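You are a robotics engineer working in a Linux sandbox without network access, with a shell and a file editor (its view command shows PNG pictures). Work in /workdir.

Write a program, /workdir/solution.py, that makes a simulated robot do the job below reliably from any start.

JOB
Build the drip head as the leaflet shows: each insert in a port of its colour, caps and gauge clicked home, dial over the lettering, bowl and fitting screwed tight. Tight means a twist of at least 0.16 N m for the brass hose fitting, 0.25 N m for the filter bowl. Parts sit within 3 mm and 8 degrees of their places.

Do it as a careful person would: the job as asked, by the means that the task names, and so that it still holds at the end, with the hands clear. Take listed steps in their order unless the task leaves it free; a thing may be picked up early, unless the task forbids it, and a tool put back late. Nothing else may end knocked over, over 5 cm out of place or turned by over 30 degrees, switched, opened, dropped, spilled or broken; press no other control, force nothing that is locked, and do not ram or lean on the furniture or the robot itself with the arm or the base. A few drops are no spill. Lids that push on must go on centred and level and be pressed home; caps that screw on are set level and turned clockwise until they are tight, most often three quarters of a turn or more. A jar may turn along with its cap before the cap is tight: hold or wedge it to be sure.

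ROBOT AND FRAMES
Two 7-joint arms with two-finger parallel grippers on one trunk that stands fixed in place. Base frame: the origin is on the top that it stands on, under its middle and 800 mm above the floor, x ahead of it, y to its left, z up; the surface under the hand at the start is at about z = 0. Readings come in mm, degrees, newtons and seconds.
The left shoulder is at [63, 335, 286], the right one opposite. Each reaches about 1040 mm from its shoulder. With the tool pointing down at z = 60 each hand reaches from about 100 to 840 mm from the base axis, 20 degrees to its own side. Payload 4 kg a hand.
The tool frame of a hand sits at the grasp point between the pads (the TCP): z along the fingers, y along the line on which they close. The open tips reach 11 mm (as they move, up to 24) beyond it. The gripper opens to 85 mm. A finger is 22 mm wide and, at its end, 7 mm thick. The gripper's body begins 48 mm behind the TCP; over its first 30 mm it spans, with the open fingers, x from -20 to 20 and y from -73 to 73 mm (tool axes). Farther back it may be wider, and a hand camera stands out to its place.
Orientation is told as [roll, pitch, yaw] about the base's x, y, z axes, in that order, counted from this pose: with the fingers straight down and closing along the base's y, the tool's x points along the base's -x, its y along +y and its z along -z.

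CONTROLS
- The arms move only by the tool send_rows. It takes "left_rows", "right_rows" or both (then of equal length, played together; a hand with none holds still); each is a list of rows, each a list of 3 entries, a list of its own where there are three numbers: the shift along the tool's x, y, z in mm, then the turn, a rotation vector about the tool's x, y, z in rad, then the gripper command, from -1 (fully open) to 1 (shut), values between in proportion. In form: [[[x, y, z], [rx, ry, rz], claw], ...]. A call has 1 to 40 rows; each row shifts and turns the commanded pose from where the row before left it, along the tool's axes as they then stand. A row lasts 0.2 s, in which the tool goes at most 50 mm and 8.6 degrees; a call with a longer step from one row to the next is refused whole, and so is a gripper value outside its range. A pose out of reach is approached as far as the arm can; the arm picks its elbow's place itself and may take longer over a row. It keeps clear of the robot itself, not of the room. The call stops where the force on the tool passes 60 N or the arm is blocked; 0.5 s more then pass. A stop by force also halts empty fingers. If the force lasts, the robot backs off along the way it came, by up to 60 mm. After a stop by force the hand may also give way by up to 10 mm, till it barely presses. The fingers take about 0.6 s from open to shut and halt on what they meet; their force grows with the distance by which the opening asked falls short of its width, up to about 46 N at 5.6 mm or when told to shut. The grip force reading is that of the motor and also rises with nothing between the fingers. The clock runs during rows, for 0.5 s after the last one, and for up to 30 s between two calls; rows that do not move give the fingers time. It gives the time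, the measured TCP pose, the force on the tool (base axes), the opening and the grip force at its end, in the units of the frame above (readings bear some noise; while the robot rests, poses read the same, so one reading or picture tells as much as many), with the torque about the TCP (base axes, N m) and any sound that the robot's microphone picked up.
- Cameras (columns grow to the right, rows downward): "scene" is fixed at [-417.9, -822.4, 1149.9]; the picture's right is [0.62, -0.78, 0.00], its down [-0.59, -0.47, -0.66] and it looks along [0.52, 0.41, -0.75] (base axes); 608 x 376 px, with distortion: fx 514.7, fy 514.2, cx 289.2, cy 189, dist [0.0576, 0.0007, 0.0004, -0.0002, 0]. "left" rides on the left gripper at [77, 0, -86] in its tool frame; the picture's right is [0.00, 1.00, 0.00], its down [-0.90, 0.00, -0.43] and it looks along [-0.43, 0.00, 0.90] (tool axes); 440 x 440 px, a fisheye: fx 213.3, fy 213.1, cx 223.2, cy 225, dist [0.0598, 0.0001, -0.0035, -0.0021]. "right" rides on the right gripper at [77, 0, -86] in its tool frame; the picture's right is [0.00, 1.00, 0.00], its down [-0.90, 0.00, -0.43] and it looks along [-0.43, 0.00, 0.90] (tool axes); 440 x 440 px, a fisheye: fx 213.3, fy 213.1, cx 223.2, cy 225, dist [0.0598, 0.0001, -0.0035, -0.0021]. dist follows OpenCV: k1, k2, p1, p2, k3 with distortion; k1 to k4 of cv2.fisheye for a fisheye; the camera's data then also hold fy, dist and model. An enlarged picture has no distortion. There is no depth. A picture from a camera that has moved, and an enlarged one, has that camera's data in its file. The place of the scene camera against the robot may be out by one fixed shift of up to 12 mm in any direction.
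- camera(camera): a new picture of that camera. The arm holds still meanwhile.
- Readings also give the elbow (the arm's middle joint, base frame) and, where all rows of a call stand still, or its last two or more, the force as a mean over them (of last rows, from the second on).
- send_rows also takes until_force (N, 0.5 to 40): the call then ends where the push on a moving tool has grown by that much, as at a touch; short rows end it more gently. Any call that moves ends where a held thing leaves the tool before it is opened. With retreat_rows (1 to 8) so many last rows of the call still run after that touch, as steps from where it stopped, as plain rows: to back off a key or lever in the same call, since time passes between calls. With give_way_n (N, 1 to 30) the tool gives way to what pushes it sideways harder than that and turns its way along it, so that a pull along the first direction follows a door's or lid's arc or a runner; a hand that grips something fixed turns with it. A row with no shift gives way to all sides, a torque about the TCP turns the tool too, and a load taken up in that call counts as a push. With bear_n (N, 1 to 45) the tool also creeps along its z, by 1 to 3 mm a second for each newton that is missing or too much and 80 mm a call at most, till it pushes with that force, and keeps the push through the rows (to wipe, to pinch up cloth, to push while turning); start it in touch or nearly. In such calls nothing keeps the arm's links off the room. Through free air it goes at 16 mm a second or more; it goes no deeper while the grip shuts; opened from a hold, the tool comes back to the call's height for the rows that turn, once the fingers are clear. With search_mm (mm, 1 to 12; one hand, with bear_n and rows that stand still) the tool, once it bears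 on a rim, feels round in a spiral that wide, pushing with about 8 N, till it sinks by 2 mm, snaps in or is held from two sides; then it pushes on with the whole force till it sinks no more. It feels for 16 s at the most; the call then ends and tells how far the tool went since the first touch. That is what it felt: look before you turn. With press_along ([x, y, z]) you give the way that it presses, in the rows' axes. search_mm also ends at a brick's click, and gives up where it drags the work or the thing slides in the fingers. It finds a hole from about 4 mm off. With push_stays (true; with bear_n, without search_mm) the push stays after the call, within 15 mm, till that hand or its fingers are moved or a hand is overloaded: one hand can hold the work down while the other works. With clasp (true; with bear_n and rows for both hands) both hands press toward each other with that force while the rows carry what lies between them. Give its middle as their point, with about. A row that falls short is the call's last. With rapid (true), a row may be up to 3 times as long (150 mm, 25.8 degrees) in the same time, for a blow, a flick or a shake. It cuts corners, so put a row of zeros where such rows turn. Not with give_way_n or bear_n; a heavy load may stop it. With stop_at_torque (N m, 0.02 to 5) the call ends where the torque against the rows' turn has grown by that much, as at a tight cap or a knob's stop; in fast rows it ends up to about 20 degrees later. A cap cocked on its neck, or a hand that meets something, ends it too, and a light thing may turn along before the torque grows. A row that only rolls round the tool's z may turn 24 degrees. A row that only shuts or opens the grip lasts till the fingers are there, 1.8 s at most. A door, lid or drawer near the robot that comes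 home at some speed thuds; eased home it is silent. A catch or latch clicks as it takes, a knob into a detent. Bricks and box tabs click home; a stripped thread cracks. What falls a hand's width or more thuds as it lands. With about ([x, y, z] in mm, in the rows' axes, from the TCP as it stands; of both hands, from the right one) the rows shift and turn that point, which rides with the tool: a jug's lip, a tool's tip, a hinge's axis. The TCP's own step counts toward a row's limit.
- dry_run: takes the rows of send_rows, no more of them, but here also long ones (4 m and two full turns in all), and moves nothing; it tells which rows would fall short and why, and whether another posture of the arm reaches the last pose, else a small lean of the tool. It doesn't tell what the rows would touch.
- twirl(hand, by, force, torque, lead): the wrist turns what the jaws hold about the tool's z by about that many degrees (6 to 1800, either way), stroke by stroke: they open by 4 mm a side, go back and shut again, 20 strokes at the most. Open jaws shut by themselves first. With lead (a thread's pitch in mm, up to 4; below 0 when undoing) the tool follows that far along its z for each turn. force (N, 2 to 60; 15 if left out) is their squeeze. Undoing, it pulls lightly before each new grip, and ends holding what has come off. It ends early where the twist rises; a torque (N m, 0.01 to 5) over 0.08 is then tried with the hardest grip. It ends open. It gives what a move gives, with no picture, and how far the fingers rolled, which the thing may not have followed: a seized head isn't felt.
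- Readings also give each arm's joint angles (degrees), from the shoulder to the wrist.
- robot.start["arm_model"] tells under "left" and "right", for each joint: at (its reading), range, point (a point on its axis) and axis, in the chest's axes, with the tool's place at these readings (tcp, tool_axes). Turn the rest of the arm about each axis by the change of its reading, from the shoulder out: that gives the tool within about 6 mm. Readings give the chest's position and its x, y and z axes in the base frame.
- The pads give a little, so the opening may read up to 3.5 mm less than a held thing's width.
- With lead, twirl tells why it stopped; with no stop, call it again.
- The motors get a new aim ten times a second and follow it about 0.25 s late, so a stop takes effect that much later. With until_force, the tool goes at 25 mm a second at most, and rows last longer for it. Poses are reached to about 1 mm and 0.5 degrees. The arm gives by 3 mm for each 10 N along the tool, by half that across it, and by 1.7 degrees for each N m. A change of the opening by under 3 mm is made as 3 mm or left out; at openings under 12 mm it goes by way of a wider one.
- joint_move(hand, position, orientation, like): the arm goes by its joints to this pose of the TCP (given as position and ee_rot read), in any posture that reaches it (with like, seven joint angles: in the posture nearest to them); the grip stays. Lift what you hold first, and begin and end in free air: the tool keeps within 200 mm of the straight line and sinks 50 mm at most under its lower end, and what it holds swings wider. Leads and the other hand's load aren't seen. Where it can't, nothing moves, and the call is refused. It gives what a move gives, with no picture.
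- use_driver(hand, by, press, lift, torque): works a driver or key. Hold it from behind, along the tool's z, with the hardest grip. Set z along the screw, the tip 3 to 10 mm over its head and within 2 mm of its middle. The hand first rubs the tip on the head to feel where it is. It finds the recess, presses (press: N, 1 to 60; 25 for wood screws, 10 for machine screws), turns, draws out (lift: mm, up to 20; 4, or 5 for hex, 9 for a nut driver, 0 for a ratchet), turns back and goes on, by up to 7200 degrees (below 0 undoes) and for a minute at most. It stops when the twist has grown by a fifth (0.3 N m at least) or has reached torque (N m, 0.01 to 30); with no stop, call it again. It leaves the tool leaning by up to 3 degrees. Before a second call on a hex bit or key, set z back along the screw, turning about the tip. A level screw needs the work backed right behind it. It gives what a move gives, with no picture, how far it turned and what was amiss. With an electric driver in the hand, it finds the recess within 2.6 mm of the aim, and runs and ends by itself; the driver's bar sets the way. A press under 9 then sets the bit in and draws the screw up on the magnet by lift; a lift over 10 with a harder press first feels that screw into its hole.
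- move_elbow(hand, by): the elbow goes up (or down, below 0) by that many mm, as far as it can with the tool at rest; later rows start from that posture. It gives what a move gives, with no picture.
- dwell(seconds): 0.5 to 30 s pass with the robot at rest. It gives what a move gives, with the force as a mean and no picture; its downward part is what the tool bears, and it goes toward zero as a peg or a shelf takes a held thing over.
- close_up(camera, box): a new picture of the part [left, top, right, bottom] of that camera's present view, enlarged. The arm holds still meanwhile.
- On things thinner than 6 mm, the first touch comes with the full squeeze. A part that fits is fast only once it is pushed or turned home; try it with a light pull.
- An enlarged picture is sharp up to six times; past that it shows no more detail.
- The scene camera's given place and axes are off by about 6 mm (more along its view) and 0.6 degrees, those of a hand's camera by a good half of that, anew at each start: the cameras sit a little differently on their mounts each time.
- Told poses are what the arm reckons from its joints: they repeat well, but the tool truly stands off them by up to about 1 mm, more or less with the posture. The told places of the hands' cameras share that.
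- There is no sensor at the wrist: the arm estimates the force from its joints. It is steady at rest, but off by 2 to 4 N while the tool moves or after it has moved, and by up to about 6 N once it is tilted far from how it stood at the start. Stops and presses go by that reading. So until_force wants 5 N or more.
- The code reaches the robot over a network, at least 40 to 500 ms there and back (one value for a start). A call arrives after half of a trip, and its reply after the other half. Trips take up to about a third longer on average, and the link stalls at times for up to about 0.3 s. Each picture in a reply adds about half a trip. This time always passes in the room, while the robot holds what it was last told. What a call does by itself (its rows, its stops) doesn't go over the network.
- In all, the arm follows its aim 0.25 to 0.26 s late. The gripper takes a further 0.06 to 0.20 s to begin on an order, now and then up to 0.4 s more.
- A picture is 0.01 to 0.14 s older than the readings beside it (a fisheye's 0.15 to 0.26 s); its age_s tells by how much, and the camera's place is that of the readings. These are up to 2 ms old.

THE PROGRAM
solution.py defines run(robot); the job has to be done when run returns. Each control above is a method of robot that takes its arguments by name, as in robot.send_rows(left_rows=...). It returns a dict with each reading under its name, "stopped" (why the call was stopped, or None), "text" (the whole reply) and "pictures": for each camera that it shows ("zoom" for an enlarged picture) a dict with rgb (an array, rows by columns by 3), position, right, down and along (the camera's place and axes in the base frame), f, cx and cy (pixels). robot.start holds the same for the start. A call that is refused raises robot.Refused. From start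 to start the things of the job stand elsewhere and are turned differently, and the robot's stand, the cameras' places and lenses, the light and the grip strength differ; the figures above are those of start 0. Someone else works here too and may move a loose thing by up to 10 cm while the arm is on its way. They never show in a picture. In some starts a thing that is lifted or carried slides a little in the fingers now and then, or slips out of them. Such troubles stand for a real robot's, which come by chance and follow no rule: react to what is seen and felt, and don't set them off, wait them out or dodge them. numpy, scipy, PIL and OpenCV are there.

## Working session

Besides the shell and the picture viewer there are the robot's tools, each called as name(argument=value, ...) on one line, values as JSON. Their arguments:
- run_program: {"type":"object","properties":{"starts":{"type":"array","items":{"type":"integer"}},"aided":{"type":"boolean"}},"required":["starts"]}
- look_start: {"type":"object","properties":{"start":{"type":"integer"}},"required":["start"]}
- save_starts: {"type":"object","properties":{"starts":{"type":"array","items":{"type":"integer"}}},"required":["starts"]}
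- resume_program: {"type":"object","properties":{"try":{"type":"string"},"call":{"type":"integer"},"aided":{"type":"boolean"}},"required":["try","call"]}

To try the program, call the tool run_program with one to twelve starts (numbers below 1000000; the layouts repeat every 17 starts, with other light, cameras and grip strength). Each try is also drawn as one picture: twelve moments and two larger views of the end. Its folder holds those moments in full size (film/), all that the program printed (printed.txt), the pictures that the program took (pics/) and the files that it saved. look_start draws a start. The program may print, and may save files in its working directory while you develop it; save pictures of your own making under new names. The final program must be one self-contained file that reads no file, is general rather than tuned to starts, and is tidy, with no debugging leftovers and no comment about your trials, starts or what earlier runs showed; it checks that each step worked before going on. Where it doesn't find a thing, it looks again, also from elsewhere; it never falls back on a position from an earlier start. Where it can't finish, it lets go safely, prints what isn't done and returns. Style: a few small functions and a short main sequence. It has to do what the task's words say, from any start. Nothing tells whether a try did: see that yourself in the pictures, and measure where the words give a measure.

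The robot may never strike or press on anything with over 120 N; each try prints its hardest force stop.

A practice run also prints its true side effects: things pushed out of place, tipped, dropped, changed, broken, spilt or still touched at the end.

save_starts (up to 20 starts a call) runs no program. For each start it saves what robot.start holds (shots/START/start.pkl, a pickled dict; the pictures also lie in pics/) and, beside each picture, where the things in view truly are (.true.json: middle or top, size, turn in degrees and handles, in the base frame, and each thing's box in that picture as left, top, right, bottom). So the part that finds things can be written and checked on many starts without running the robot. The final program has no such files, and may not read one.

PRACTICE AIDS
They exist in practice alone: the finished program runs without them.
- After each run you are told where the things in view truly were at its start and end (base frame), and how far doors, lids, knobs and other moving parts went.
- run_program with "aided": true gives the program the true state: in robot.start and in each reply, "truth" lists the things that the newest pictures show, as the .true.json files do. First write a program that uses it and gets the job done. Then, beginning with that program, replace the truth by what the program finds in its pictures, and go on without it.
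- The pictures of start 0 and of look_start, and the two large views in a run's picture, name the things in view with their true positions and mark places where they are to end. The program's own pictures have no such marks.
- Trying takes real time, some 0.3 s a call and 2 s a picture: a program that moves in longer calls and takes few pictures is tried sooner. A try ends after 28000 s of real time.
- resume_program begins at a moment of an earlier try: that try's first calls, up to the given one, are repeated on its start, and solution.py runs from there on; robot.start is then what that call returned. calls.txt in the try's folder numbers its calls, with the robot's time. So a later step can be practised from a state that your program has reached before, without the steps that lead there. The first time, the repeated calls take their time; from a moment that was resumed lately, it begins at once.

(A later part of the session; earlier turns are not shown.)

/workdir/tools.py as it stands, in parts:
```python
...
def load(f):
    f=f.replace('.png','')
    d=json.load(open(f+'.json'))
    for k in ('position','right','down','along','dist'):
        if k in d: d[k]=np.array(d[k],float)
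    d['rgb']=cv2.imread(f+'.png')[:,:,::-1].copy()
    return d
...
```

run_program(starts=[124,125,126,127,128,129,130,131,132,133,134,135])

```text
start 124: the program ran to its end; ended at 2323 s after 1091 calls; force stops 0; side effects: none; picture: runs/059_start124/film.png
truly, at the start (base frame, mm): red flow insert middle [134.0, -617.0, 14.0], turned -71.0 degrees; green flow insert middle [388.0, -427.0, 27.0], turned 130.0 degrees; blue flow insert middle [278.0, -601.0, 27.0], turned 155.0 degrees; blue flow insert middle [301.0, -457.0, 27.0], turned -89.0 degrees; red flow insert middle [175.0, -648.0, 14.0], turned 69.0 degrees; green flow insert middle [293.0, -549.0, 27.0], turned 76.0 degrees; inlet strainer middle [245.0, -53.0, 27.0], turned 76.0 degrees; orange seal middle [298.0, 45.0, 24.0], turned -90.0 degrees; filter screen middle [172.0, -16.0, 25.0], turned 63.0 degrees; barbed cap middle [216.0, -556.0, 27.0], turned 79.0 degrees; barbed cap middle [205.0, -343.0, 37.0], turned -90.0 degrees; barbed cap middle [108.0, -558.0, 14.0], turned 84.0 degrees; barbed cap middle [366.0, -539.0, 27.0], turned 132.0 degrees; barbed cap middle [164.0, -568.0, 14.0], turned -40.0 degrees; barbed cap middle [344.0, -622.0, 15.0], turned -160.0 degrees; brass hose fitting middle [121.0, 64.0, 17.0], turned 159.0 degrees
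truly, at the end (base frame, mm): red flow insert middle [323.0, -307.0, 63.0], turned -128.0 degrees; green flow insert middle [323.0, -357.0, 63.0], turned -18.0 degrees; blue flow insert middle [273.0, -307.0, 63.0], turned 101.0 degrees; blue flow insert middle [323.0, -407.0, 63.0], turned 41.0 degrees; red flow insert middle [273.0, -357.0, 63.0], turned -125.0 degrees; green flow insert middle [273.0, -407.0, 63.0], turned 15.0 degrees; inlet strainer middle [298.0, -113.0, 63.0], turned 59.0 degrees; orange seal middle [298.0, -183.0, 52.0], turned -75.0 degrees; filter screen middle [298.0, -183.0, 92.0], turned -26.0 degrees; barbed cap middle [323.0, -307.0, 73.0], turned -75.0 degrees; barbed cap middle [273.0, -307.0, 73.0], turned -6.0 degrees; barbed cap middle [323.0, -357.0, 73.0], turned 45.0 degrees; barbed cap middle [273.0, -407.0, 73.0], turned -172.0 degrees; barbed cap middle [323.0, -407.0, 73.0], turned 125.0 degrees; barbed cap middle [273.0, -357.0, 73.0], turned 167.0 degrees; brass hose fitting middle [297.0, -113.0, 78.0], turned -110.0 degrees
Trouble with the fitting: the right arm was stopped: stopped in row 6 (right hand): the held thing left the tool; the commanded pose is now the measured one.
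Trouble with the blue insert: the right arm was stopped: stopped in row 6 (right hand): the held thing left the tool; the commanded pose is now the measured one.
Trouble with the cap: the cap has not clicked home.

start 125: the program ran to its end; ended at 3093 s after 1481 calls; force stops 0; side effects: none; picture: runs/059_start125/film.png
truly, at the start (base frame, mm): red flow insert middle [113.0, -687.0, 14.0], turned -126.0 degrees; green flow insert middle [292.0, -631.0, 27.0], turned 41.0 degrees; blue flow insert middle [312.0, -559.0, 27.0], turned -171.0 degrees; blue flow insert middle [220.0, -700.0, 27.0], turned -48.0 degrees; red flow insert middle [192.0, -634.0, 27.0], turned 110.0 degrees; green flow insert middle [261.0, -579.0, 27.0], turned 130.0 degrees; inlet strainer middle [101.0, -75.0, 8.0], turned 68.0 degrees; orange seal middle [298.0, -55.0, 24.0], turned -90.0 degrees; filter screen middle [236.0, 48.0, 25.0], turned -160.0 degrees; barbed cap middle [205.0, -385.0, 37.0], turned -90.0 degrees; barbed cap middle [353.0, -724.0, 14.0], turned -75.0 degrees; barbed cap middle [339.0, -637.0, 27.0], turned -2.0 degrees; barbed cap middle [269.0, -693.0, 27.0], turned 28.0 degrees; barbed cap middle [368.0, -759.0, 14.0], turned -164.0 degrees; barbed cap middle [179.0, -753.0, 14.0], turned -148.0 degrees; brass hose fitting middle [152.0, 11.0, 17.0], turned 130.0 degrees
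truly, at the end (base frame, mm): red flow insert middle [274.0, -457.0, 63.0], turned -33.0 degrees; green flow insert middle [324.0, -457.0, 63.0], turned 166.0 degrees; blue flow insert middle [323.0, -507.0, 63.0], turned -83.0 degrees; blue flow insert middle [274.0, -407.0, 63.0], turned 147.0 degrees; red flow insert middle [323.0, -407.0, 63.0], turned 96.0 degrees; green flow insert middle [273.0, -507.0, 63.0], turned -6.0 degrees; inlet strainer middle [298.0, -213.0, 63.0], turned -153.0 degrees; orange seal middle [298.0, -283.0, 52.0], turned -149.0 degrees; filter screen middle [299.0, -283.0, 92.0], turned -144.0 degrees; barbed cap middle [273.0, -407.0, 73.0], turned -164.0 degrees; barbed cap middle [323.0, -407.0, 73.0], turned -14.0 degrees; barbed cap middle [274.0, -457.0, 73.0], turned 33.0 degrees; barbed cap middle [324.0, -507.0, 73.0], turned -106.0 degrees; barbed cap middle [324.0, -457.0, 73.0], turned 82.0 degrees; barbed cap middle [274.0, -507.0, 73.0], turned 121.0 degrees; brass hose fitting middle [298.0, -213.0, 78.0], turned -56.0 degrees
Trouble with the seal: the seal is not to be seen in its seat.
Trouble with the strainer: the strainer is not where it was seen.
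Trouble with the strainer: the fingers did not close on the strainer.
Trouble with the strainer: the strainer is not where it was seen.

start 126: the program ran to its end; ended at 2146 s after 1080 calls; force stops 0; side effects: none; picture: runs/059_start126/film.png
truly, at the start (base frame, mm): red flow insert middle [358.0, -353.0, 14.0], turned -83.0 degrees; green flow insert middle [373.0, -207.0, 27.0], turned -169.0 degrees; blue flow insert middle [178.0, -344.0, 14.0], turned -147.0 degrees; blue flow insert middle [359.0, -326.0, 14.0], turned -95.0 degrees; red flow insert middle [217.0, -207.0, 27.0], turned -48.0 degrees; green flow insert middle [364.0, -170.0, 27.0], turned 37.0 degrees; inlet strainer middle [256.0, 259.0, 27.0], turned 33.0 degrees; orange seal middle [298.0, 345.0, 24.0], turned -90.0 degrees; filter screen middle [151.0, 259.0, 25.0], turned -36.0 degrees; barbed cap middle [205.0, 15.0, 37.0], turned -90.0 degrees; barbed cap middle [207.0, 151.0, 27.0], turned -24.0 degrees; barbed cap middle [308.0, -217.0, 27.0], turned -12.0 degrees; barbed cap middle [248.0, -261.0, 27.0], turned 11.0 degrees; barbed cap middle [130.0, -254.0, 14.0], turned -163.0 degrees; barbed cap middle [387.0, -251.0, 27.0], turned -23.0 degrees; brass hose fitting middle [147.0, 430.0, 17.0], turned 150.0 degrees
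truly, at the end (base frame, mm): red flow insert middle [323.0, -7.0, 63.0], turned -159.0 degrees; green flow insert middle [323.0, -57.0, 63.0], turned -123.0 degrees; blue flow insert middle [273.0, -7.0, 63.0], turned -56.0 degrees; blue flow insert middle [324.0, -107.0, 63.0], turned 158.0 degrees; red flow insert middle [273.0, -57.0, 63.0], turned 40.0 degrees; green flow insert middle [274.0, -108.0, 63.0], turned 10.0 degrees; inlet strainer middle [297.0, 187.0, 63.0], turned 32.0 degrees; orange seal middle [297.0, 117.0, 52.0], turned -104.0 degrees; filter screen middle [298.0, 117.0, 92.0], turned -66.0 degrees; barbed cap middle [324.0, -107.0, 73.0], turned -96.0 degrees; barbed cap middle [323.0, -57.0, 73.0], turned 78.0 degrees; barbed cap middle [273.0, -57.0, 73.0], turned 47.0 degrees; barbed cap middle [273.0, -7.0, 73.0], turned -45.0 degrees; barbed cap middle [274.0, -107.0, 73.0], turned 130.0 degrees; barbed cap middle [323.0, -7.0, 73.0], turned 166.0 degrees; brass hose fitting middle [297.0, 187.0, 78.0], turned -76.0 degrees
Trouble with the seal: the seal is not to be seen in its seat.
Trouble with the cap: the fingers did not close on the cap.

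start 127: the program ran to its end; ended at 2232 s after 1139 calls; force stops 0; side effects: none; picture: runs/059_start127/film.png
truly, at the start (base frame, mm): red flow insert middle [362.0, -494.0, 27.0], turned -155.0 degrees; green flow insert middle [270.0, -577.0, 27.0], turned -8.0 degrees; blue flow insert middle [246.0, -473.0, 27.0], turned 78.0 degrees; blue flow insert middle [224.0, -536.0, 27.0], turned 69.0 degrees; red flow insert middle [377.0, -650.0, 14.0], turned 154.0 degrees; green flow insert middle [295.0, -481.0, 27.0], turned 162.0 degrees; inlet strainer middle [119.0, 21.0, 14.0], turned 69.0 degrees; orange seal middle [298.0, 45.0, 24.0], turned -90.0 degrees; filter screen middle [120.0, -22.0, 25.0], turned 149.0 degrees; barbed cap middle [213.0, -113.0, 27.0], turned 151.0 degrees; barbed cap middle [127.0, -573.0, 14.0], turned -126.0 degrees; barbed cap middle [295.0, -519.0, 27.0], turned 164.0 degrees; barbed cap middle [133.0, -635.0, 14.0], turned 139.0 degrees; barbed cap middle [153.0, -519.0, 14.0], turned 173.0 degrees; barbed cap middle [370.0, -602.0, 27.0], turned -138.0 degrees; brass hose fitting middle [207.0, 78.0, 30.0], turned 152.0 degrees
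truly, at the end (base frame, mm): red flow insert middle [273.0, -357.0, 63.0], turned 129.0 degrees; green flow insert middle [273.0, -406.0, 63.0], turned -98.0 degrees; blue flow insert middle [323.0, -406.0, 63.0], turned 139.0 degrees; blue flow insert middle [273.0, -307.0, 63.0], turned 55.0 degrees; red flow insert middle [323.0, -307.0, 63.0], turned -93.0 degrees; green flow insert middle [323.0, -356.0, 63.0], turned -61.0 degrees; inlet strainer middle [297.0, -112.0, 63.0], turned 130.0 degrees; orange seal middle [298.0, -183.0, 52.0], turned -16.0 degrees; filter screen middle [297.0, -183.0, 92.0], turned 44.0 degrees; barbed cap middle [323.0, -356.0, 73.0], turned 71.0 degrees; barbed cap middle [323.0, -406.0, 73.0], turned 75.0 degrees; barbed cap middle [273.0, -356.0, 73.0], turned 86.0 degrees; barbed cap middle [273.0, -406.0, 73.0], turned -109.0 degrees; barbed cap middle [273.0, -306.0, 73.0], turned 86.0 degrees; barbed cap middle [323.0, -306.0, 73.0], turned 139.0 degrees; brass hose fitting middle [297.0, -112.0, 78.0], turned 120.0 degrees
Trouble with the red insert: the fingers did not close on the red insert.
Trouble with the cap: the cap is not where it was seen.

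start 128: the program ran to its end; ended at 2389 s after 1166 calls; force stops 0; side effects: none; picture: runs/059_start128/film.png
truly, at the start (base frame, mm): red flow insert middle [177.0, -331.0, 14.0], turned 179.0 degrees; green flow insert middle [209.0, -111.0, 27.0], turned 97.0 degrees; blue flow insert middle [372.0, -146.0, 27.0], turned 158.0 degrees; blue flow insert middle [287.0, -227.0, 27.0], turned 122.0 degrees; red flow insert middle [259.0, -327.0, 7.0], turned 96.0 degrees; green flow insert middle [227.0, -42.0, 27.0], turned 107.0 degrees; inlet strainer middle [240.0, 383.0, 27.0], turned 175.0 degrees; orange seal middle [298.0, 345.0, 24.0], turned -90.0 degrees; filter screen middle [280.0, 283.0, 38.0], turned 11.0 degrees; barbed cap middle [288.0, -169.0, 27.0], turned 39.0 degrees; barbed cap middle [203.0, 128.0, 27.0], turned -43.0 degrees; barbed cap middle [106.0, 215.0, 14.0], turned 149.0 degrees; barbed cap middle [148.0, -289.0, 14.0], turned -109.0 degrees; barbed cap middle [476.0, -364.0, 14.0], turned -23.0 degrees; barbed cap middle [173.0, -236.0, 15.0], turned -116.0 degrees; brass hose fitting middle [238.0, 443.0, 17.0], turned 35.0 degrees
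truly, at the end (base frame, mm): red flow insert middle [270.0, -58.0, 63.0], turned 162.0 degrees; green flow insert middle [269.0, -108.0, 63.0], turned -170.0 degrees; blue flow insert middle [319.0, -109.0, 63.0], turned -172.0 degrees; blue flow insert middle [271.0, -8.0, 63.0], turned -31.0 degrees; red flow insert middle [320.0, -9.0, 63.0], turned 139.0 degrees; green flow insert middle [320.0, -59.0, 63.0], turned -120.0 degrees; inlet strainer middle [298.0, 186.0, 63.0], turned -154.0 degrees; orange seal middle [297.0, 116.0, 52.0], turned -166.0 degrees; filter screen middle [297.0, 116.0, 92.0], turned -5.0 degrees; barbed cap middle [321.0, -9.0, 73.0], turned -111.0 degrees; barbed cap middle [271.0, -8.0, 73.0], turned 90.0 degrees; barbed cap middle [269.0, -108.0, 73.0], turned 175.0 degrees; barbed cap middle [319.0, -109.0, 73.0], turned -27.0 degrees; barbed cap middle [270.0, -58.0, 73.0], turned -121.0 degrees; barbed cap middle [320.0, -59.0, 73.0], turned 97.0 degrees; brass hose fitting middle [298.0, 186.0, 78.0], turned -114.0 degrees
Trouble with the fitting: the right arm was stopped: stopped in row 6 (right hand): the held thing left the tool; the commanded pose is now the measured one.

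start 129: the program ran to its end; ended at 2300 s after 1178 calls; force stops 0; side effects: none; picture: runs/059_start129/film.png
truly, at the start (base frame, mm): red flow insert middle [374.0, -765.0, 14.0], turned 177.0 degrees; green flow insert middle [278.0, -593.0, 27.0], turned -124.0 degrees; blue flow insert middle [153.0, -665.0, 7.0], turned 83.0 degrees; blue flow insert middle [240.0, -638.0, 27.0], turned 163.0 degrees; red flow insert middle [190.0, -767.0, 14.0], turned -167.0 degrees; green flow insert middle [174.0, -730.0, 14.0], turned 126.0 degrees; inlet strainer middle [209.0, -96.0, 27.0], turned -109.0 degrees; orange seal middle [298.0, -55.0, 24.0], turned -90.0 degrees; filter screen middle [314.0, -138.0, 38.0], turned 157.0 degrees; barbed cap middle [218.0, -326.0, 27.0], turned -85.0 degrees; barbed cap middle [205.0, -443.0, 37.0], turned -90.0 degrees; barbed cap middle [137.0, -619.0, 14.0], turned 159.0 degrees; barbed cap middle [103.0, -669.0, 14.0], turned -177.0 degrees; barbed cap middle [268.0, -700.0, 27.0], turned -155.0 degrees; barbed cap middle [329.0, -584.0, 27.0], turned 56.0 degrees; brass hose fitting middle [135.0, -13.0, 17.0], turned -38.0 degrees
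truly, at the end (base frame, mm): red flow insert middle [273.0, -454.0, 63.0], turned 108.0 degrees; green flow insert middle [323.0, -453.0, 63.0], turned 162.0 degrees; blue flow insert middle [324.0, -503.0, 63.0], turned 128.0 degrees; blue flow insert middle [273.0, -403.0, 63.0], turned 103.0 degrees; inlet strainer middle [296.0, -209.0, 63.0], turned -2.0 degrees; orange seal middle [297.0, -279.0, 52.0], turned -60.0 degrees; filter screen middle [297.0, -279.0, 92.0], turned 26.0 degrees; barbed cap middle [323.0, -403.0, 73.0], turned 69.0 degrees; barbed cap middle [274.0, -503.0, 73.0], turned 164.0 degrees; barbed cap middle [324.0, -503.0, 73.0], turned -100.0 degrees; barbed cap middle [273.0, -403.0, 73.0], turned -23.0 degrees; barbed cap middle [323.0, -453.0, 73.0], turned 71.0 degrees; barbed cap middle [273.0, -453.0, 73.0], turned -88.0 degrees; brass hose fitting middle [296.0, -209.0, 78.0], turned 4.0 degrees; filter bowl middle [297.0, -279.0, 92.0], turned -82.0 degrees; pressure gauge middle [298.0, -355.0, 84.0], turned -89.0 degrees
Trouble with the fitting: the fitting is not where it was seen.
Trouble with the screen: the screen does not go into its seat.
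Trouble with the bowl: the bowl's seat is not where it was.

start 130: the program ran to its end; ended at 3289 s after 1495 calls; force stops 1, the hardest at 60 N; side effects: none; picture: runs/059_start130/film.png
truly, at the start (base frame, mm): red flow insert middle [369.0, -393.0, 14.0], turned 24.0 degrees; green flow insert middle [335.0, -317.0, 27.0], turned -153.0 degrees; blue flow insert middle [151.0, -268.0, 14.0], turned 11.0 degrees; blue flow insert middle [249.0, -331.0, 27.0], turned -20.0 degrees; red flow insert middle [381.0, -252.0, 27.0], turned -126.0 degrees; green flow insert middle [386.0, -202.0, 27.0], turned -146.0 degrees; inlet strainer middle [249.0, 282.0, 27.0], turned 99.0 degrees; orange seal middle [298.0, 295.0, 24.0], turned -90.0 degrees; filter screen middle [145.0, 185.0, 25.0], turned -43.0 degrees; barbed cap middle [205.0, -35.0, 37.0], turned -90.0 degrees; barbed cap middle [217.0, 172.0, 27.0], turned -163.0 degrees; barbed cap middle [263.0, -227.0, 27.0], turned -98.0 degrees; barbed cap middle [194.0, -409.0, 14.0], turned -13.0 degrees; barbed cap middle [254.0, -274.0, 27.0], turned -23.0 degrees; barbed cap middle [155.0, -330.0, 14.0], turned 82.0 degrees; brass hose fitting middle [220.0, 326.0, 30.0], turned 44.0 degrees
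truly, at the end (base frame, mm): red flow insert middle [272.0, -107.0, 63.0], turned 40.0 degrees; green flow insert middle [273.0, -157.0, 63.0], turned -135.0 degrees; blue flow insert middle [272.0, -57.0, 63.0], turned 146.0 degrees; blue flow insert middle [323.0, -156.0, 63.0], turned -78.0 degrees; red flow insert middle [322.0, -56.0, 63.0], turned 38.0 degrees; green flow insert middle [323.0, -106.0, 63.0], turned 6.0 degrees; inlet strainer middle [295.0, 138.0, 63.0], turned -125.0 degrees; orange seal middle [296.0, 68.0, 52.0], turned -89.0 degrees; filter screen middle [296.0, 67.0, 92.0], turned 63.0 degrees; barbed cap middle [273.0, -107.0, 73.0], turned 1.0 degrees; barbed cap middle [322.0, -56.0, 73.0], turned 100.0 degrees; barbed cap middle [323.0, -156.0, 73.0], turned 52.0 degrees; barbed cap middle [273.0, -157.0, 73.0], turned 51.0 degrees; barbed cap middle [323.0, -106.0, 73.0], turned 120.0 degrees; barbed cap middle [272.0, -57.0, 73.0], turned 165.0 degrees; brass hose fitting middle [296.0, 138.0, 78.0], turned 134.0 degrees
Trouble with the seal: the seal does not go home.
Trouble with the seal: the seal does not go home.
Trouble with the cap: the cap is not where it was seen.

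start 131: the program ran to its end; ended at 2593 s after 1275 calls; force stops 0; side effects: none; picture: runs/059_start131/film.png
truly, at the start (base frame, mm): red flow insert middle [246.0, -555.0, 27.0], turned -147.0 degrees; green flow insert middle [135.0, -495.0, 14.0], turned 127.0 degrees; blue flow insert middle [402.0, -449.0, 27.0], turned -19.0 degrees; blue flow insert middle [253.0, -459.0, 27.0], turned 101.0 degrees; red flow insert middle [252.0, -598.0, 27.0], turned -163.0 degrees; green flow insert middle [283.0, -489.0, 27.0], turned -172.0 degrees; inlet strainer middle [210.0, -163.0, 27.0], turned -46.0 degrees; orange seal middle [298.0, 45.0, 24.0], turned -90.0 degrees; filter screen middle [160.0, -31.0, 25.0], turned -153.0 degrees; barbed cap middle [153.0, -608.0, 14.0], turned -170.0 degrees; barbed cap middle [205.0, -343.0, 37.0], turned -90.0 degrees; barbed cap middle [198.0, -529.0, 27.0], turned -61.0 degrees; barbed cap middle [343.0, -562.0, 27.0], turned -120.0 degrees; barbed cap middle [444.0, -666.0, 14.0], turned 132.0 degrees; barbed cap middle [296.0, -640.0, 14.0], turned 53.0 degrees; brass hose fitting middle [132.0, 78.0, 17.0], turned 130.0 degrees
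truly, at the end (base frame, mm): red flow insert middle [274.0, -357.0, 63.0], turned 168.0 degrees; green flow insert middle [274.0, -407.0, 63.0], turned 98.0 degrees; blue flow insert middle [273.0, -307.0, 63.0], turned 146.0 degrees; blue flow insert middle [323.0, -407.0, 63.0], turned 176.0 degrees; red flow insert middle [323.0, -307.0, 63.0], turned 152.0 degrees; green flow insert middle [323.0, -357.0, 63.0], turned -66.0 degrees; inlet strainer middle [298.0, -113.0, 63.0], turned 46.0 degrees; orange seal middle [298.0, -183.0, 52.0], turned -63.0 degrees; filter screen middle [298.0, -183.0, 92.0], turned 69.0 degrees; barbed cap middle [273.0, -307.0, 73.0], turned 0.0 degrees; barbed cap middle [323.0, -357.0, 73.0], turned -44.0 degrees; barbed cap middle [273.0, -357.0, 73.0], turned -102.0 degrees; barbed cap middle [323.0, -407.0, 73.0], turned -29.0 degrees; barbed cap middle [273.0, -407.0, 73.0], turned -49.0 degrees; barbed cap middle [323.0, -307.0, 73.0], turned -75.0 degrees; brass hose fitting middle [298.0, -113.0, 78.0], turned -31.0 degrees
Trouble with the fitting: the left arm was stopped: stopped in row 8 (left hand): the held thing left the tool; the commanded pose is now the measured one.
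Trouble with the fitting: the fingers did not close on the fitting.
Trouble with the fitting: the fingers did not close on the fitting.
Trouble with the fitting: the screen is not where it was seen.

start 132: the program ran to its end; ended at 2358 s after 1001 calls; force stops 0; side effects: none; picture: runs/059_start132/film.png
truly, at the start (base frame, mm): red flow insert middle [337.0, -387.0, 27.0], turned 60.0 degrees; green flow insert middle [158.0, -466.0, 14.0], turned 94.0 degrees; blue flow insert middle [328.0, -516.0, 14.0], turned -33.0 degrees; blue flow insert middle [380.0, -376.0, 27.0], turned -35.0 degrees; red flow insert middle [332.0, -557.0, 14.0], turned -169.0 degrees; green flow insert middle [192.0, -531.0, 14.0], turned 178.0 degrees; inlet strainer middle [176.0, 36.0, 14.0], turned 85.0 degrees; orange seal middle [298.0, 145.0, 24.0], turned -90.0 degrees; filter screen middle [300.0, 52.0, 38.0], turned -100.0 degrees; barbed cap middle [205.0, -413.0, 27.0], turned -23.0 degrees; barbed cap middle [111.0, -465.0, 14.0], turned -80.0 degrees; barbed cap middle [390.0, -332.0, 27.0], turned -35.0 degrees; barbed cap middle [267.0, -469.0, 27.0], turned 93.0 degrees; barbed cap middle [248.0, -375.0, 27.0], turned 80.0 degrees; barbed cap middle [377.0, -546.0, 14.0], turned 0.0 degrees; brass hose fitting middle [128.0, 259.0, 17.0], turned -67.0 degrees
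truly, at the end (base frame, mm): red flow insert middle [274.0, -257.0, 63.0], turned -166.0 degrees; green flow insert middle [324.0, -258.0, 63.0], turned -144.0 degrees; blue flow insert middle [274.0, -207.0, 63.0], turned -50.0 degrees; blue flow insert middle [323.0, -307.0, 63.0], turned 10.0 degrees; red flow insert middle [324.0, -207.0, 63.0], turned 161.0 degrees; green flow insert middle [274.0, -307.0, 63.0], turned -33.0 degrees; inlet strainer middle [299.0, -13.0, 63.0], turned 25.0 degrees; orange seal middle [299.0, -83.0, 52.0], turned -164.0 degrees; filter screen middle [299.0, -83.0, 92.0], turned 78.0 degrees; barbed cap middle [324.0, -257.0, 73.0], turned 83.0 degrees; barbed cap middle [274.0, -307.0, 73.0], turned -89.0 degrees; barbed cap middle [324.0, -207.0, 73.0], turned 62.0 degrees; barbed cap middle [274.0, -207.0, 73.0], turned 109.0 degrees; barbed cap middle [324.0, -307.0, 73.0], turned 48.0 degrees; barbed cap middle [274.0, -257.0, 73.0], turned 160.0 degrees; brass hose fitting middle [299.0, -13.0, 78.0], turned 51.0 degrees
Trouble with the seal: the seal is not to be seen in its seat.
Trouble with the fitting: the fitting's seat is not where it was.

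start 133: the program ran to its end; ended at 2275 s after 1128 calls; force stops 0; side effects: none; picture: runs/059_start133/film.png
truly, at the start (base frame, mm): red flow insert middle [276.0, -340.0, 27.0], turned -27.0 degrees; green flow insert middle [386.0, -255.0, 27.0], turned 23.0 degrees; blue flow insert middle [391.0, -371.0, 27.0], turned 26.0 degrees; blue flow insert middle [129.0, -346.0, 14.0], turned 131.0 degrees; red flow insert middle [346.0, -402.0, 27.0], turned 77.0 degrees; green flow insert middle [387.0, -518.0, 14.0], turned -138.0 degrees; inlet strainer middle [297.0, 140.0, 27.0], turned -65.0 degrees; orange seal middle [298.0, 195.0, 24.0], turned -90.0 degrees; filter screen middle [163.0, 116.0, 25.0], turned -5.0 degrees; barbed cap middle [191.0, 162.0, 27.0], turned 92.0 degrees; barbed cap middle [252.0, -410.0, 27.0], turned -60.0 degrees; barbed cap middle [384.0, -485.0, 24.0], turned -93.0 degrees; barbed cap middle [315.0, -331.0, 27.0], turned 66.0 degrees; barbed cap middle [105.0, -419.0, 14.0], turned 135.0 degrees; barbed cap middle [135.0, -540.0, 14.0], turned 10.0 degrees; brass hose fitting middle [136.0, 270.0, 17.0], turned 156.0 degrees
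truly, at the end (base frame, mm): red flow insert middle [324.0, -156.0, 63.0], turned 31.0 degrees; green flow insert middle [274.0, -256.0, 63.0], turned -111.0 degrees; blue flow insert middle [273.0, -156.0, 63.0], turned 85.0 degrees; blue flow insert middle [324.0, -256.0, 63.0], turned 175.0 degrees; red flow insert middle [273.0, -207.0, 63.0], turned -103.0 degrees; green flow insert middle [324.0, -207.0, 63.0], turned -6.0 degrees; inlet strainer middle [298.0, 37.0, 63.0], turned 27.0 degrees; orange seal middle [298.0, -33.0, 52.0], turned -167.0 degrees; filter screen middle [299.0, -32.0, 92.0], turned -157.0 degrees; barbed cap middle [274.0, -256.0, 73.0], turned 64.0 degrees; barbed cap middle [273.0, -156.0, 73.0], turned 90.0 degrees; barbed cap middle [324.0, -206.0, 73.0], turned -152.0 degrees; barbed cap middle [323.0, -156.0, 73.0], turned 37.0 degrees; barbed cap middle [274.0, -206.0, 73.0], turned 165.0 degrees; barbed cap middle [324.0, -256.0, 73.0], turned -101.0 degrees; brass hose fitting middle [298.0, 38.0, 78.0], turned 124.0 degrees

start 134: the program ran to its end; ended at 2086 s after 1089 calls; force stops 0; side effects: none; picture: runs/059_start134/film.png
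truly, at the start (base frame, mm): red flow insert middle [390.0, -406.0, 27.0], turned 157.0 degrees; green flow insert middle [171.0, -571.0, 14.0], turned -158.0 degrees; blue flow insert middle [360.0, -675.0, 14.0], turned -90.0 degrees; blue flow insert middle [315.0, -588.0, 27.0], turned -8.0 degrees; red flow insert middle [376.0, -447.0, 27.0], turned -5.0 degrees; green flow insert middle [252.0, -559.0, 27.0], turned -70.0 degrees; inlet strainer middle [291.0, 141.0, 14.0], turned 95.0 degrees; orange seal middle [298.0, 45.0, 24.0], turned -90.0 degrees; filter screen middle [220.0, -193.0, 38.0], turned -94.0 degrees; barbed cap middle [115.0, 7.0, 14.0], turned -145.0 degrees; barbed cap middle [360.0, -545.0, 27.0], turned 16.0 degrees; barbed cap middle [241.0, -521.0, 27.0], turned -119.0 degrees; barbed cap middle [354.0, -630.0, 14.0], turned -64.0 degrees; barbed cap middle [307.0, -532.0, 27.0], turned -22.0 degrees; barbed cap middle [132.0, -643.0, 14.0], turned -171.0 degrees; brass hose fitting middle [149.0, 94.0, 17.0], turned -119.0 degrees
truly, at the end (base frame, mm): red flow insert middle [274.0, -357.0, 63.0], turned -37.0 degrees; green flow insert middle [273.0, -407.0, 63.0], turned -23.0 degrees; blue flow insert middle [324.0, -407.0, 63.0], turned -33.0 degrees; blue flow insert middle [274.0, -307.0, 63.0], turned -99.0 degrees; red flow insert middle [324.0, -307.0, 63.0], turned 81.0 degrees; green flow insert middle [323.0, -358.0, 63.0], turned -100.0 degrees; inlet strainer middle [299.0, -114.0, 63.0], turned 97.0 degrees; orange seal middle [299.0, -184.0, 52.0], turned 30.0 degrees; filter screen middle [298.0, -184.0, 92.0], turned -2.0 degrees; barbed cap middle [273.0, -307.0, 73.0], turned 121.0 degrees; barbed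 cap middle [323.0, -357.0, 73.0], turned 11.0 degrees; barbed cap middle [323.0, -407.0, 73.0], turned 64.0 degrees; barbed cap middle [273.0, -357.0, 73.0], turned -102.0 degrees; barbed cap middle [323.0, -307.0, 73.0], turned 87.0 degrees; barbed cap middle [273.0, -407.0, 73.0], turned -132.0 degrees; brass hose fitting middle [299.0, -113.0, 78.0], turned -44.0 degrees
Trouble with the screen: the fingers did not close on the screen.

start 135: the program ran to its end; ended at 2063 s after 948 calls; force stops 0; side effects: none; picture: runs/059_start135/film.png
truly, at the start (base frame, mm): red flow insert middle [156.0, -747.0, 14.0], turned 19.0 degrees; green flow insert middle [351.0, -678.0, 27.0], turned -93.0 degrees; blue flow insert middle [332.0, -618.0, 27.0], turned -40.0 degrees; blue flow insert middle [114.0, -626.0, 14.0], turned 68.0 degrees; red flow insert middle [311.0, -689.0, 27.0], turned 168.0 degrees; green flow insert middle [289.0, -582.0, 27.0], turned -161.0 degrees; inlet strainer middle [246.0, 27.0, 14.0], turned -144.0 degrees; orange seal middle [298.0, -55.0, 24.0], turned -90.0 degrees; filter screen middle [201.0, -208.0, 38.0], turned 179.0 degrees; barbed cap middle [296.0, -149.0, 27.0], turned -27.0 degrees; barbed cap middle [205.0, -443.0, 37.0], turned -90.0 degrees; barbed cap middle [268.0, -691.0, 27.0], turned -2.0 degrees; barbed cap middle [156.0, -641.0, 14.0], turned 170.0 degrees; barbed cap middle [374.0, -737.0, 14.0], turned 77.0 degrees; barbed cap middle [390.0, -562.0, 27.0], turned -98.0 degrees; brass hose fitting middle [82.0, -14.0, 17.0], turned 3.0 degrees
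truly, at the end (base frame, mm): green flow insert middle [323.0, -457.0, 63.0], turned -33.0 degrees; blue flow insert middle [273.0, -408.0, 63.0], turned -116.0 degrees; blue flow insert middle [324.0, -508.0, 63.0], turned -99.0 degrees; red flow insert middle [324.0, -407.0, 63.0], turned -160.0 degrees; green flow insert middle [273.0, -507.0, 63.0], turned 2.0 degrees; inlet strainer middle [298.0, -213.0, 63.0], turned -146.0 degrees; orange seal middle [299.0, -283.0, 52.0], turned -45.0 degrees; filter screen middle [298.0, -283.0, 92.0], turned 135.0 degrees; barbed cap middle [323.0, -407.0, 73.0], turned 35.0 degrees; barbed cap middle [273.0, -457.0, 73.0], turned -166.0 degrees; barbed cap middle [273.0, -407.0, 73.0], turned -102.0 degrees; barbed cap middle [273.0, -507.0, 73.0], turned -95.0 degrees; barbed cap middle [323.0, -507.0, 73.0], turned 73.0 degrees; barbed cap middle [323.0, -457.0, 73.0], turned 143.0 degrees; brass hose fitting middle [298.0, -213.0, 78.0], turned -6.0 degrees; filter bowl middle [298.0, -283.0, 92.0], turned 169.0 degrees
Trouble with the strainer: the fingers did not close on the strainer.
```

```bash
cd /workdir; cmp solution.py solution_059.py && cmp solution.py runs/059_start135/solution.py && echo same; grep -c "Not done" runs/059_*/printed.txt | tr '\n' ' '; ls runs/059_start124/film | tail -4; python3 - <<'E'
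import cv2,numpy as np
ims=[]
for s in range(124,136):
    im=cv2.imread(f'runs/059_start{s}/film.png')[600:1000,:640].copy(); cv2.putText(im,str(s),(5,28),0,1,(0,0,255),2); ims.append(im)
for k in (0,1): cv2.imwrite(f'end{k}.png',np.vstack([np.hstack(ims[6*k+2*r:6*k+2*r+2]) for r in range(3)]))
E
grep -n "#" solution.py | grep -v -- "-----" | cut -c1-130
```

```text
same
runs/059_start124/printed.txt:0 runs/059_start125/printed.txt:0 runs/059_start126/printed.txt:0 runs/059_start127/printed.txt:0 runs/059_start128/printed.txt:0 runs/059_start129/printed.txt:0 runs/059_start130/printed.txt:0 runs/059_start131/printed.txt:0 runs/059_start132/printed.txt:0 runs/059_start133/printed.txt:0 runs/059_start134/printed.txt:0 runs/059_start135/printed.txt:0 08_1282s.png
09_1580s.png
10_1954s.png
11_2323s.png
192:SIGHT = np.array([-0.61, 0, 0.79])  # from the hand's camera to a held part, in the tool's axes
197:TRUNK_MARGIN = 9  # the robot lets its fingers come no nearer to it
739:# The manifold's frame has its origin on the table under the gauge's socket and y toward the inlet.
750:# What parts can rest on, and what stands about, in the manifold's frame.
768:# The spray bottle beyond the end of the board; in its own frame the nozzle points along -y.
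1296:# A lying gauge may be stood in its socket back to front; then it costs a move to turn it about.
1528:# The heights of a part's foot: clear of its seat, where it is let go, at rest, and home.
1532:# Where a part is offered to its seat: along the line of sight, which is least sure, and across it.
1901:PATIENCE = 6000  # seconds, after which nothing is tried again
```

View /workdir/end0.png

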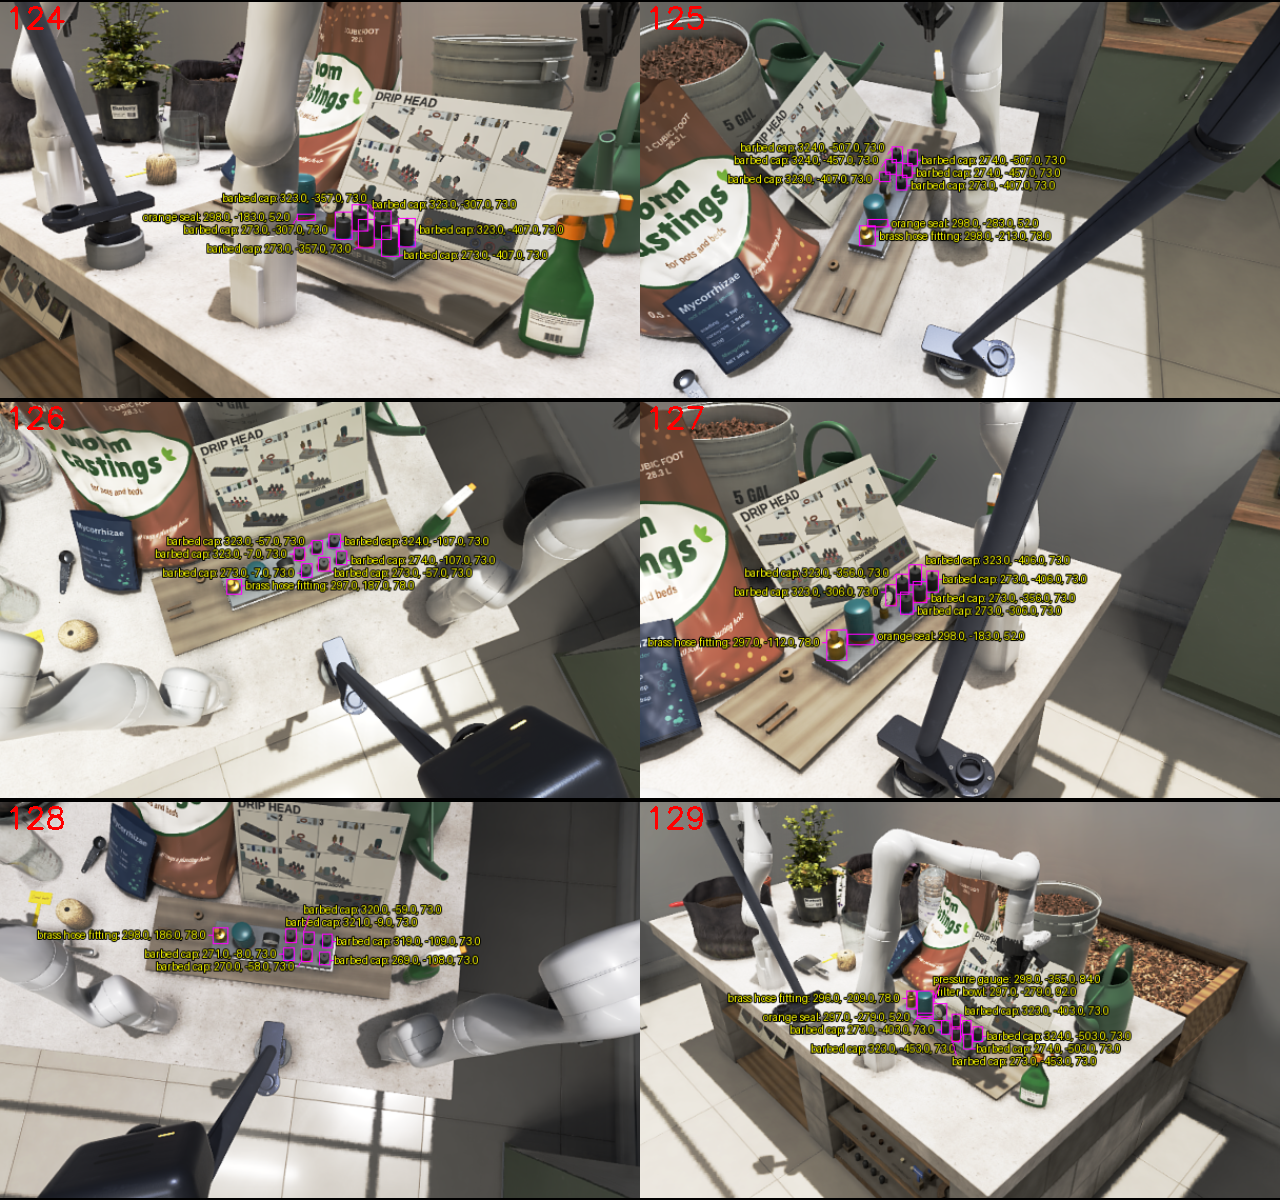

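View /workdir/end1.png

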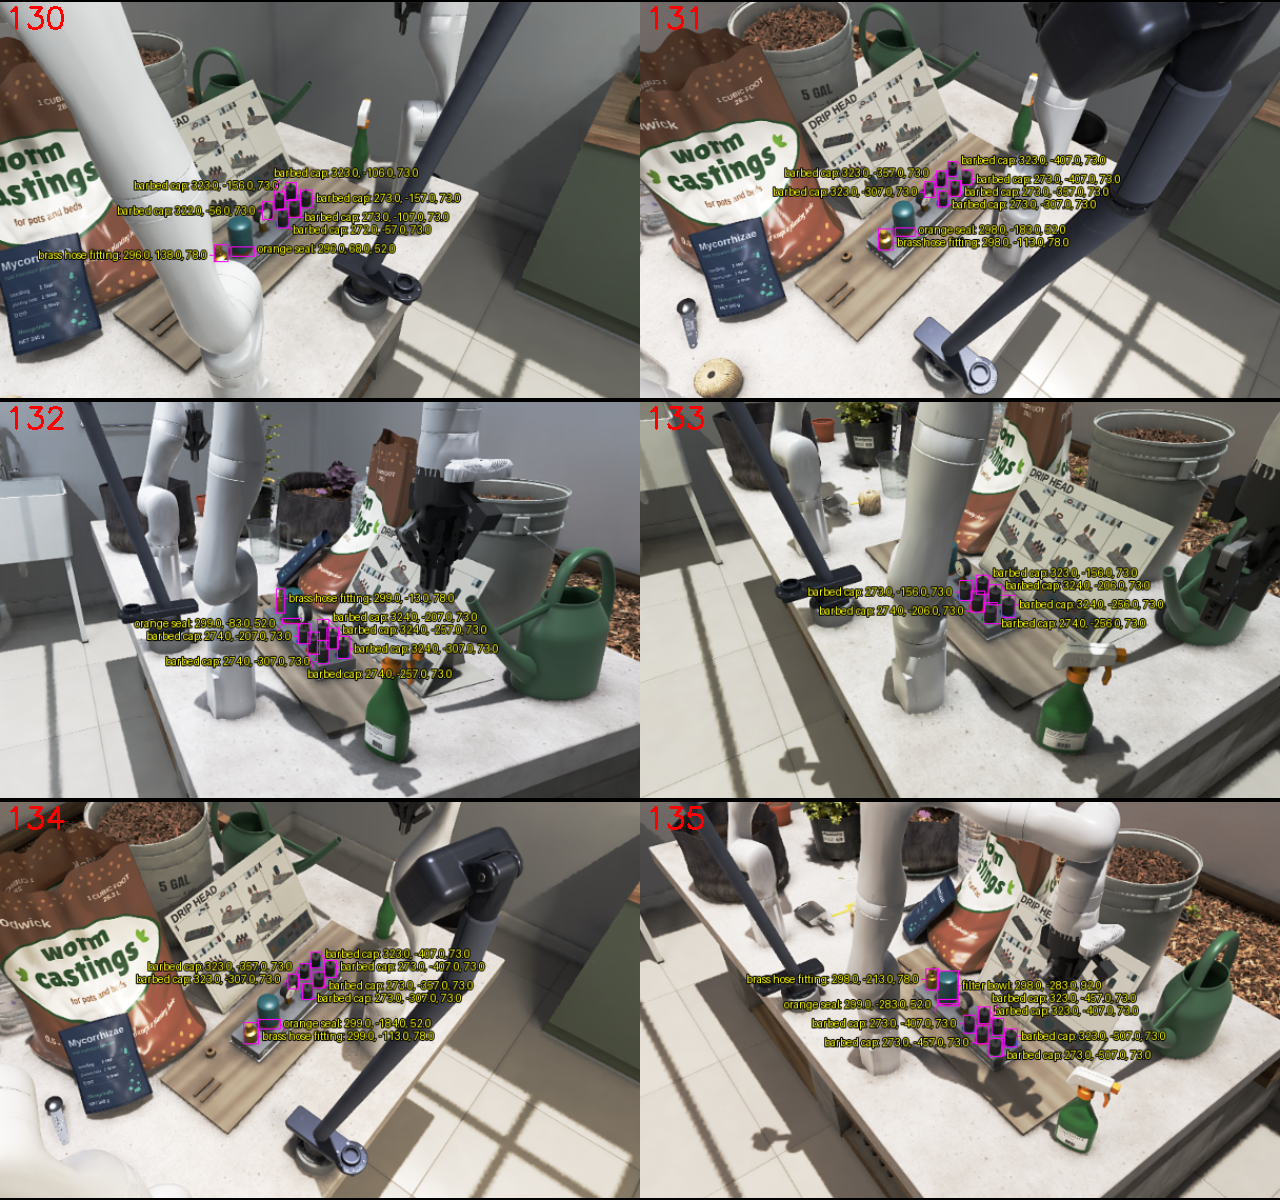

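```bash
cd /workdir; python3 - <<'E'
import cv2,numpy as np,glob,os,json
ims=[]
for s in range(124,136):
    z=sorted(glob.glob(f'runs/059_start{s}/pics/*zoom.json'),key=lambda f:int(os.path.basename(f).split('_')[0]))[-5:-1]
    f=max(z,key=lambda f:sum(json.load(open(f))['along'][:2]))
    im=cv2.resize(cv2.imread(f[:-4]+'png'),(330,330)); cv2.putText(im,str(s),(5,28),0,1,(0,0,255),2); ims.append(im)
cv2.imwrite('end2.png',np.vstack([np.hstack(ims[4*r:4*r+4]) for r in range(3)]))
E
```

```text
(no output)
```

View /workdir/end2.png

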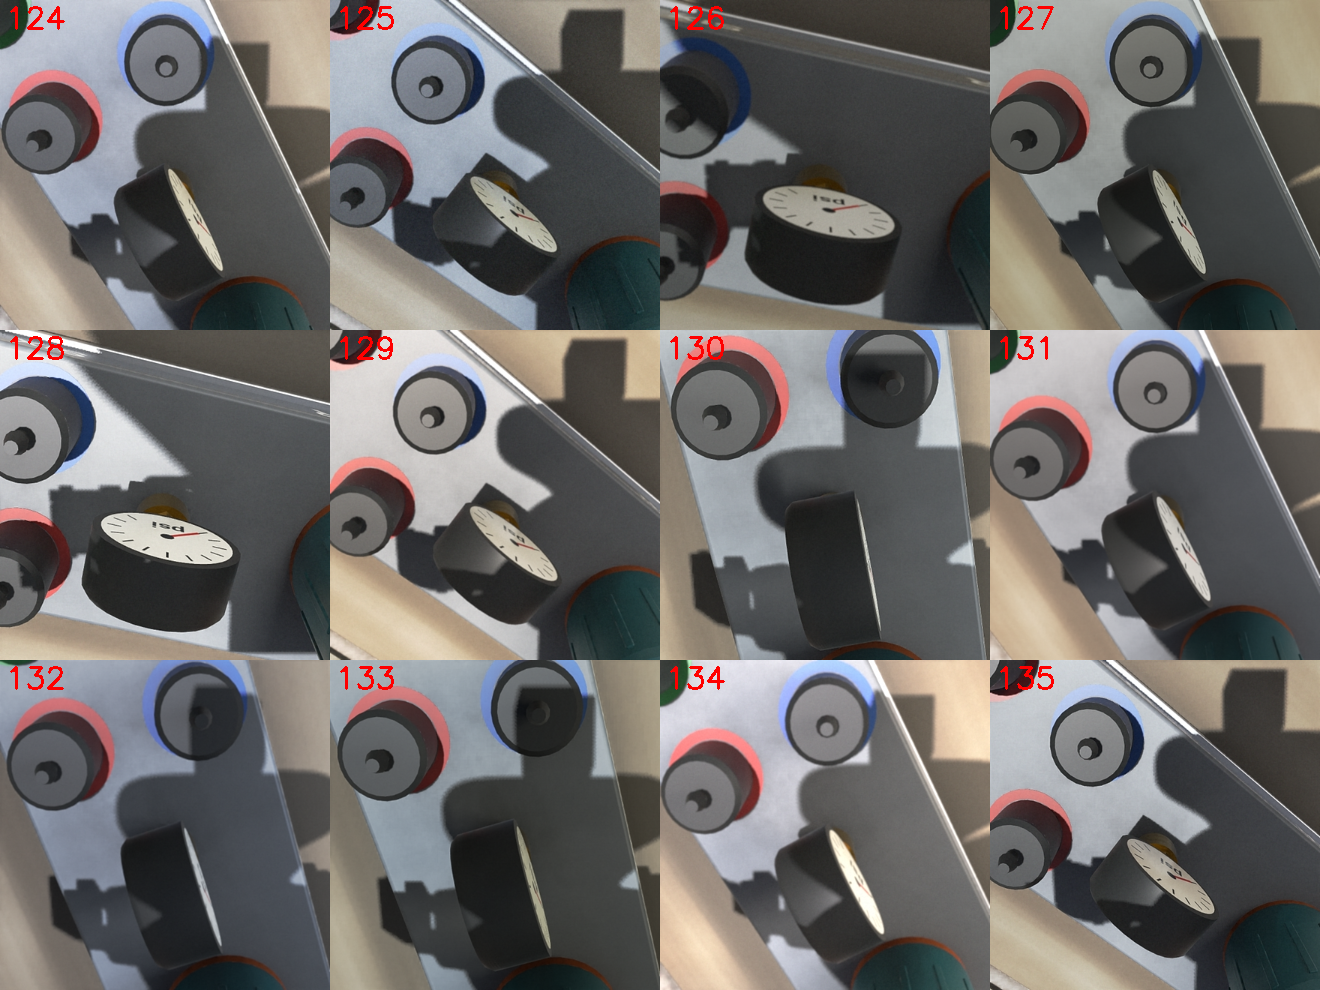

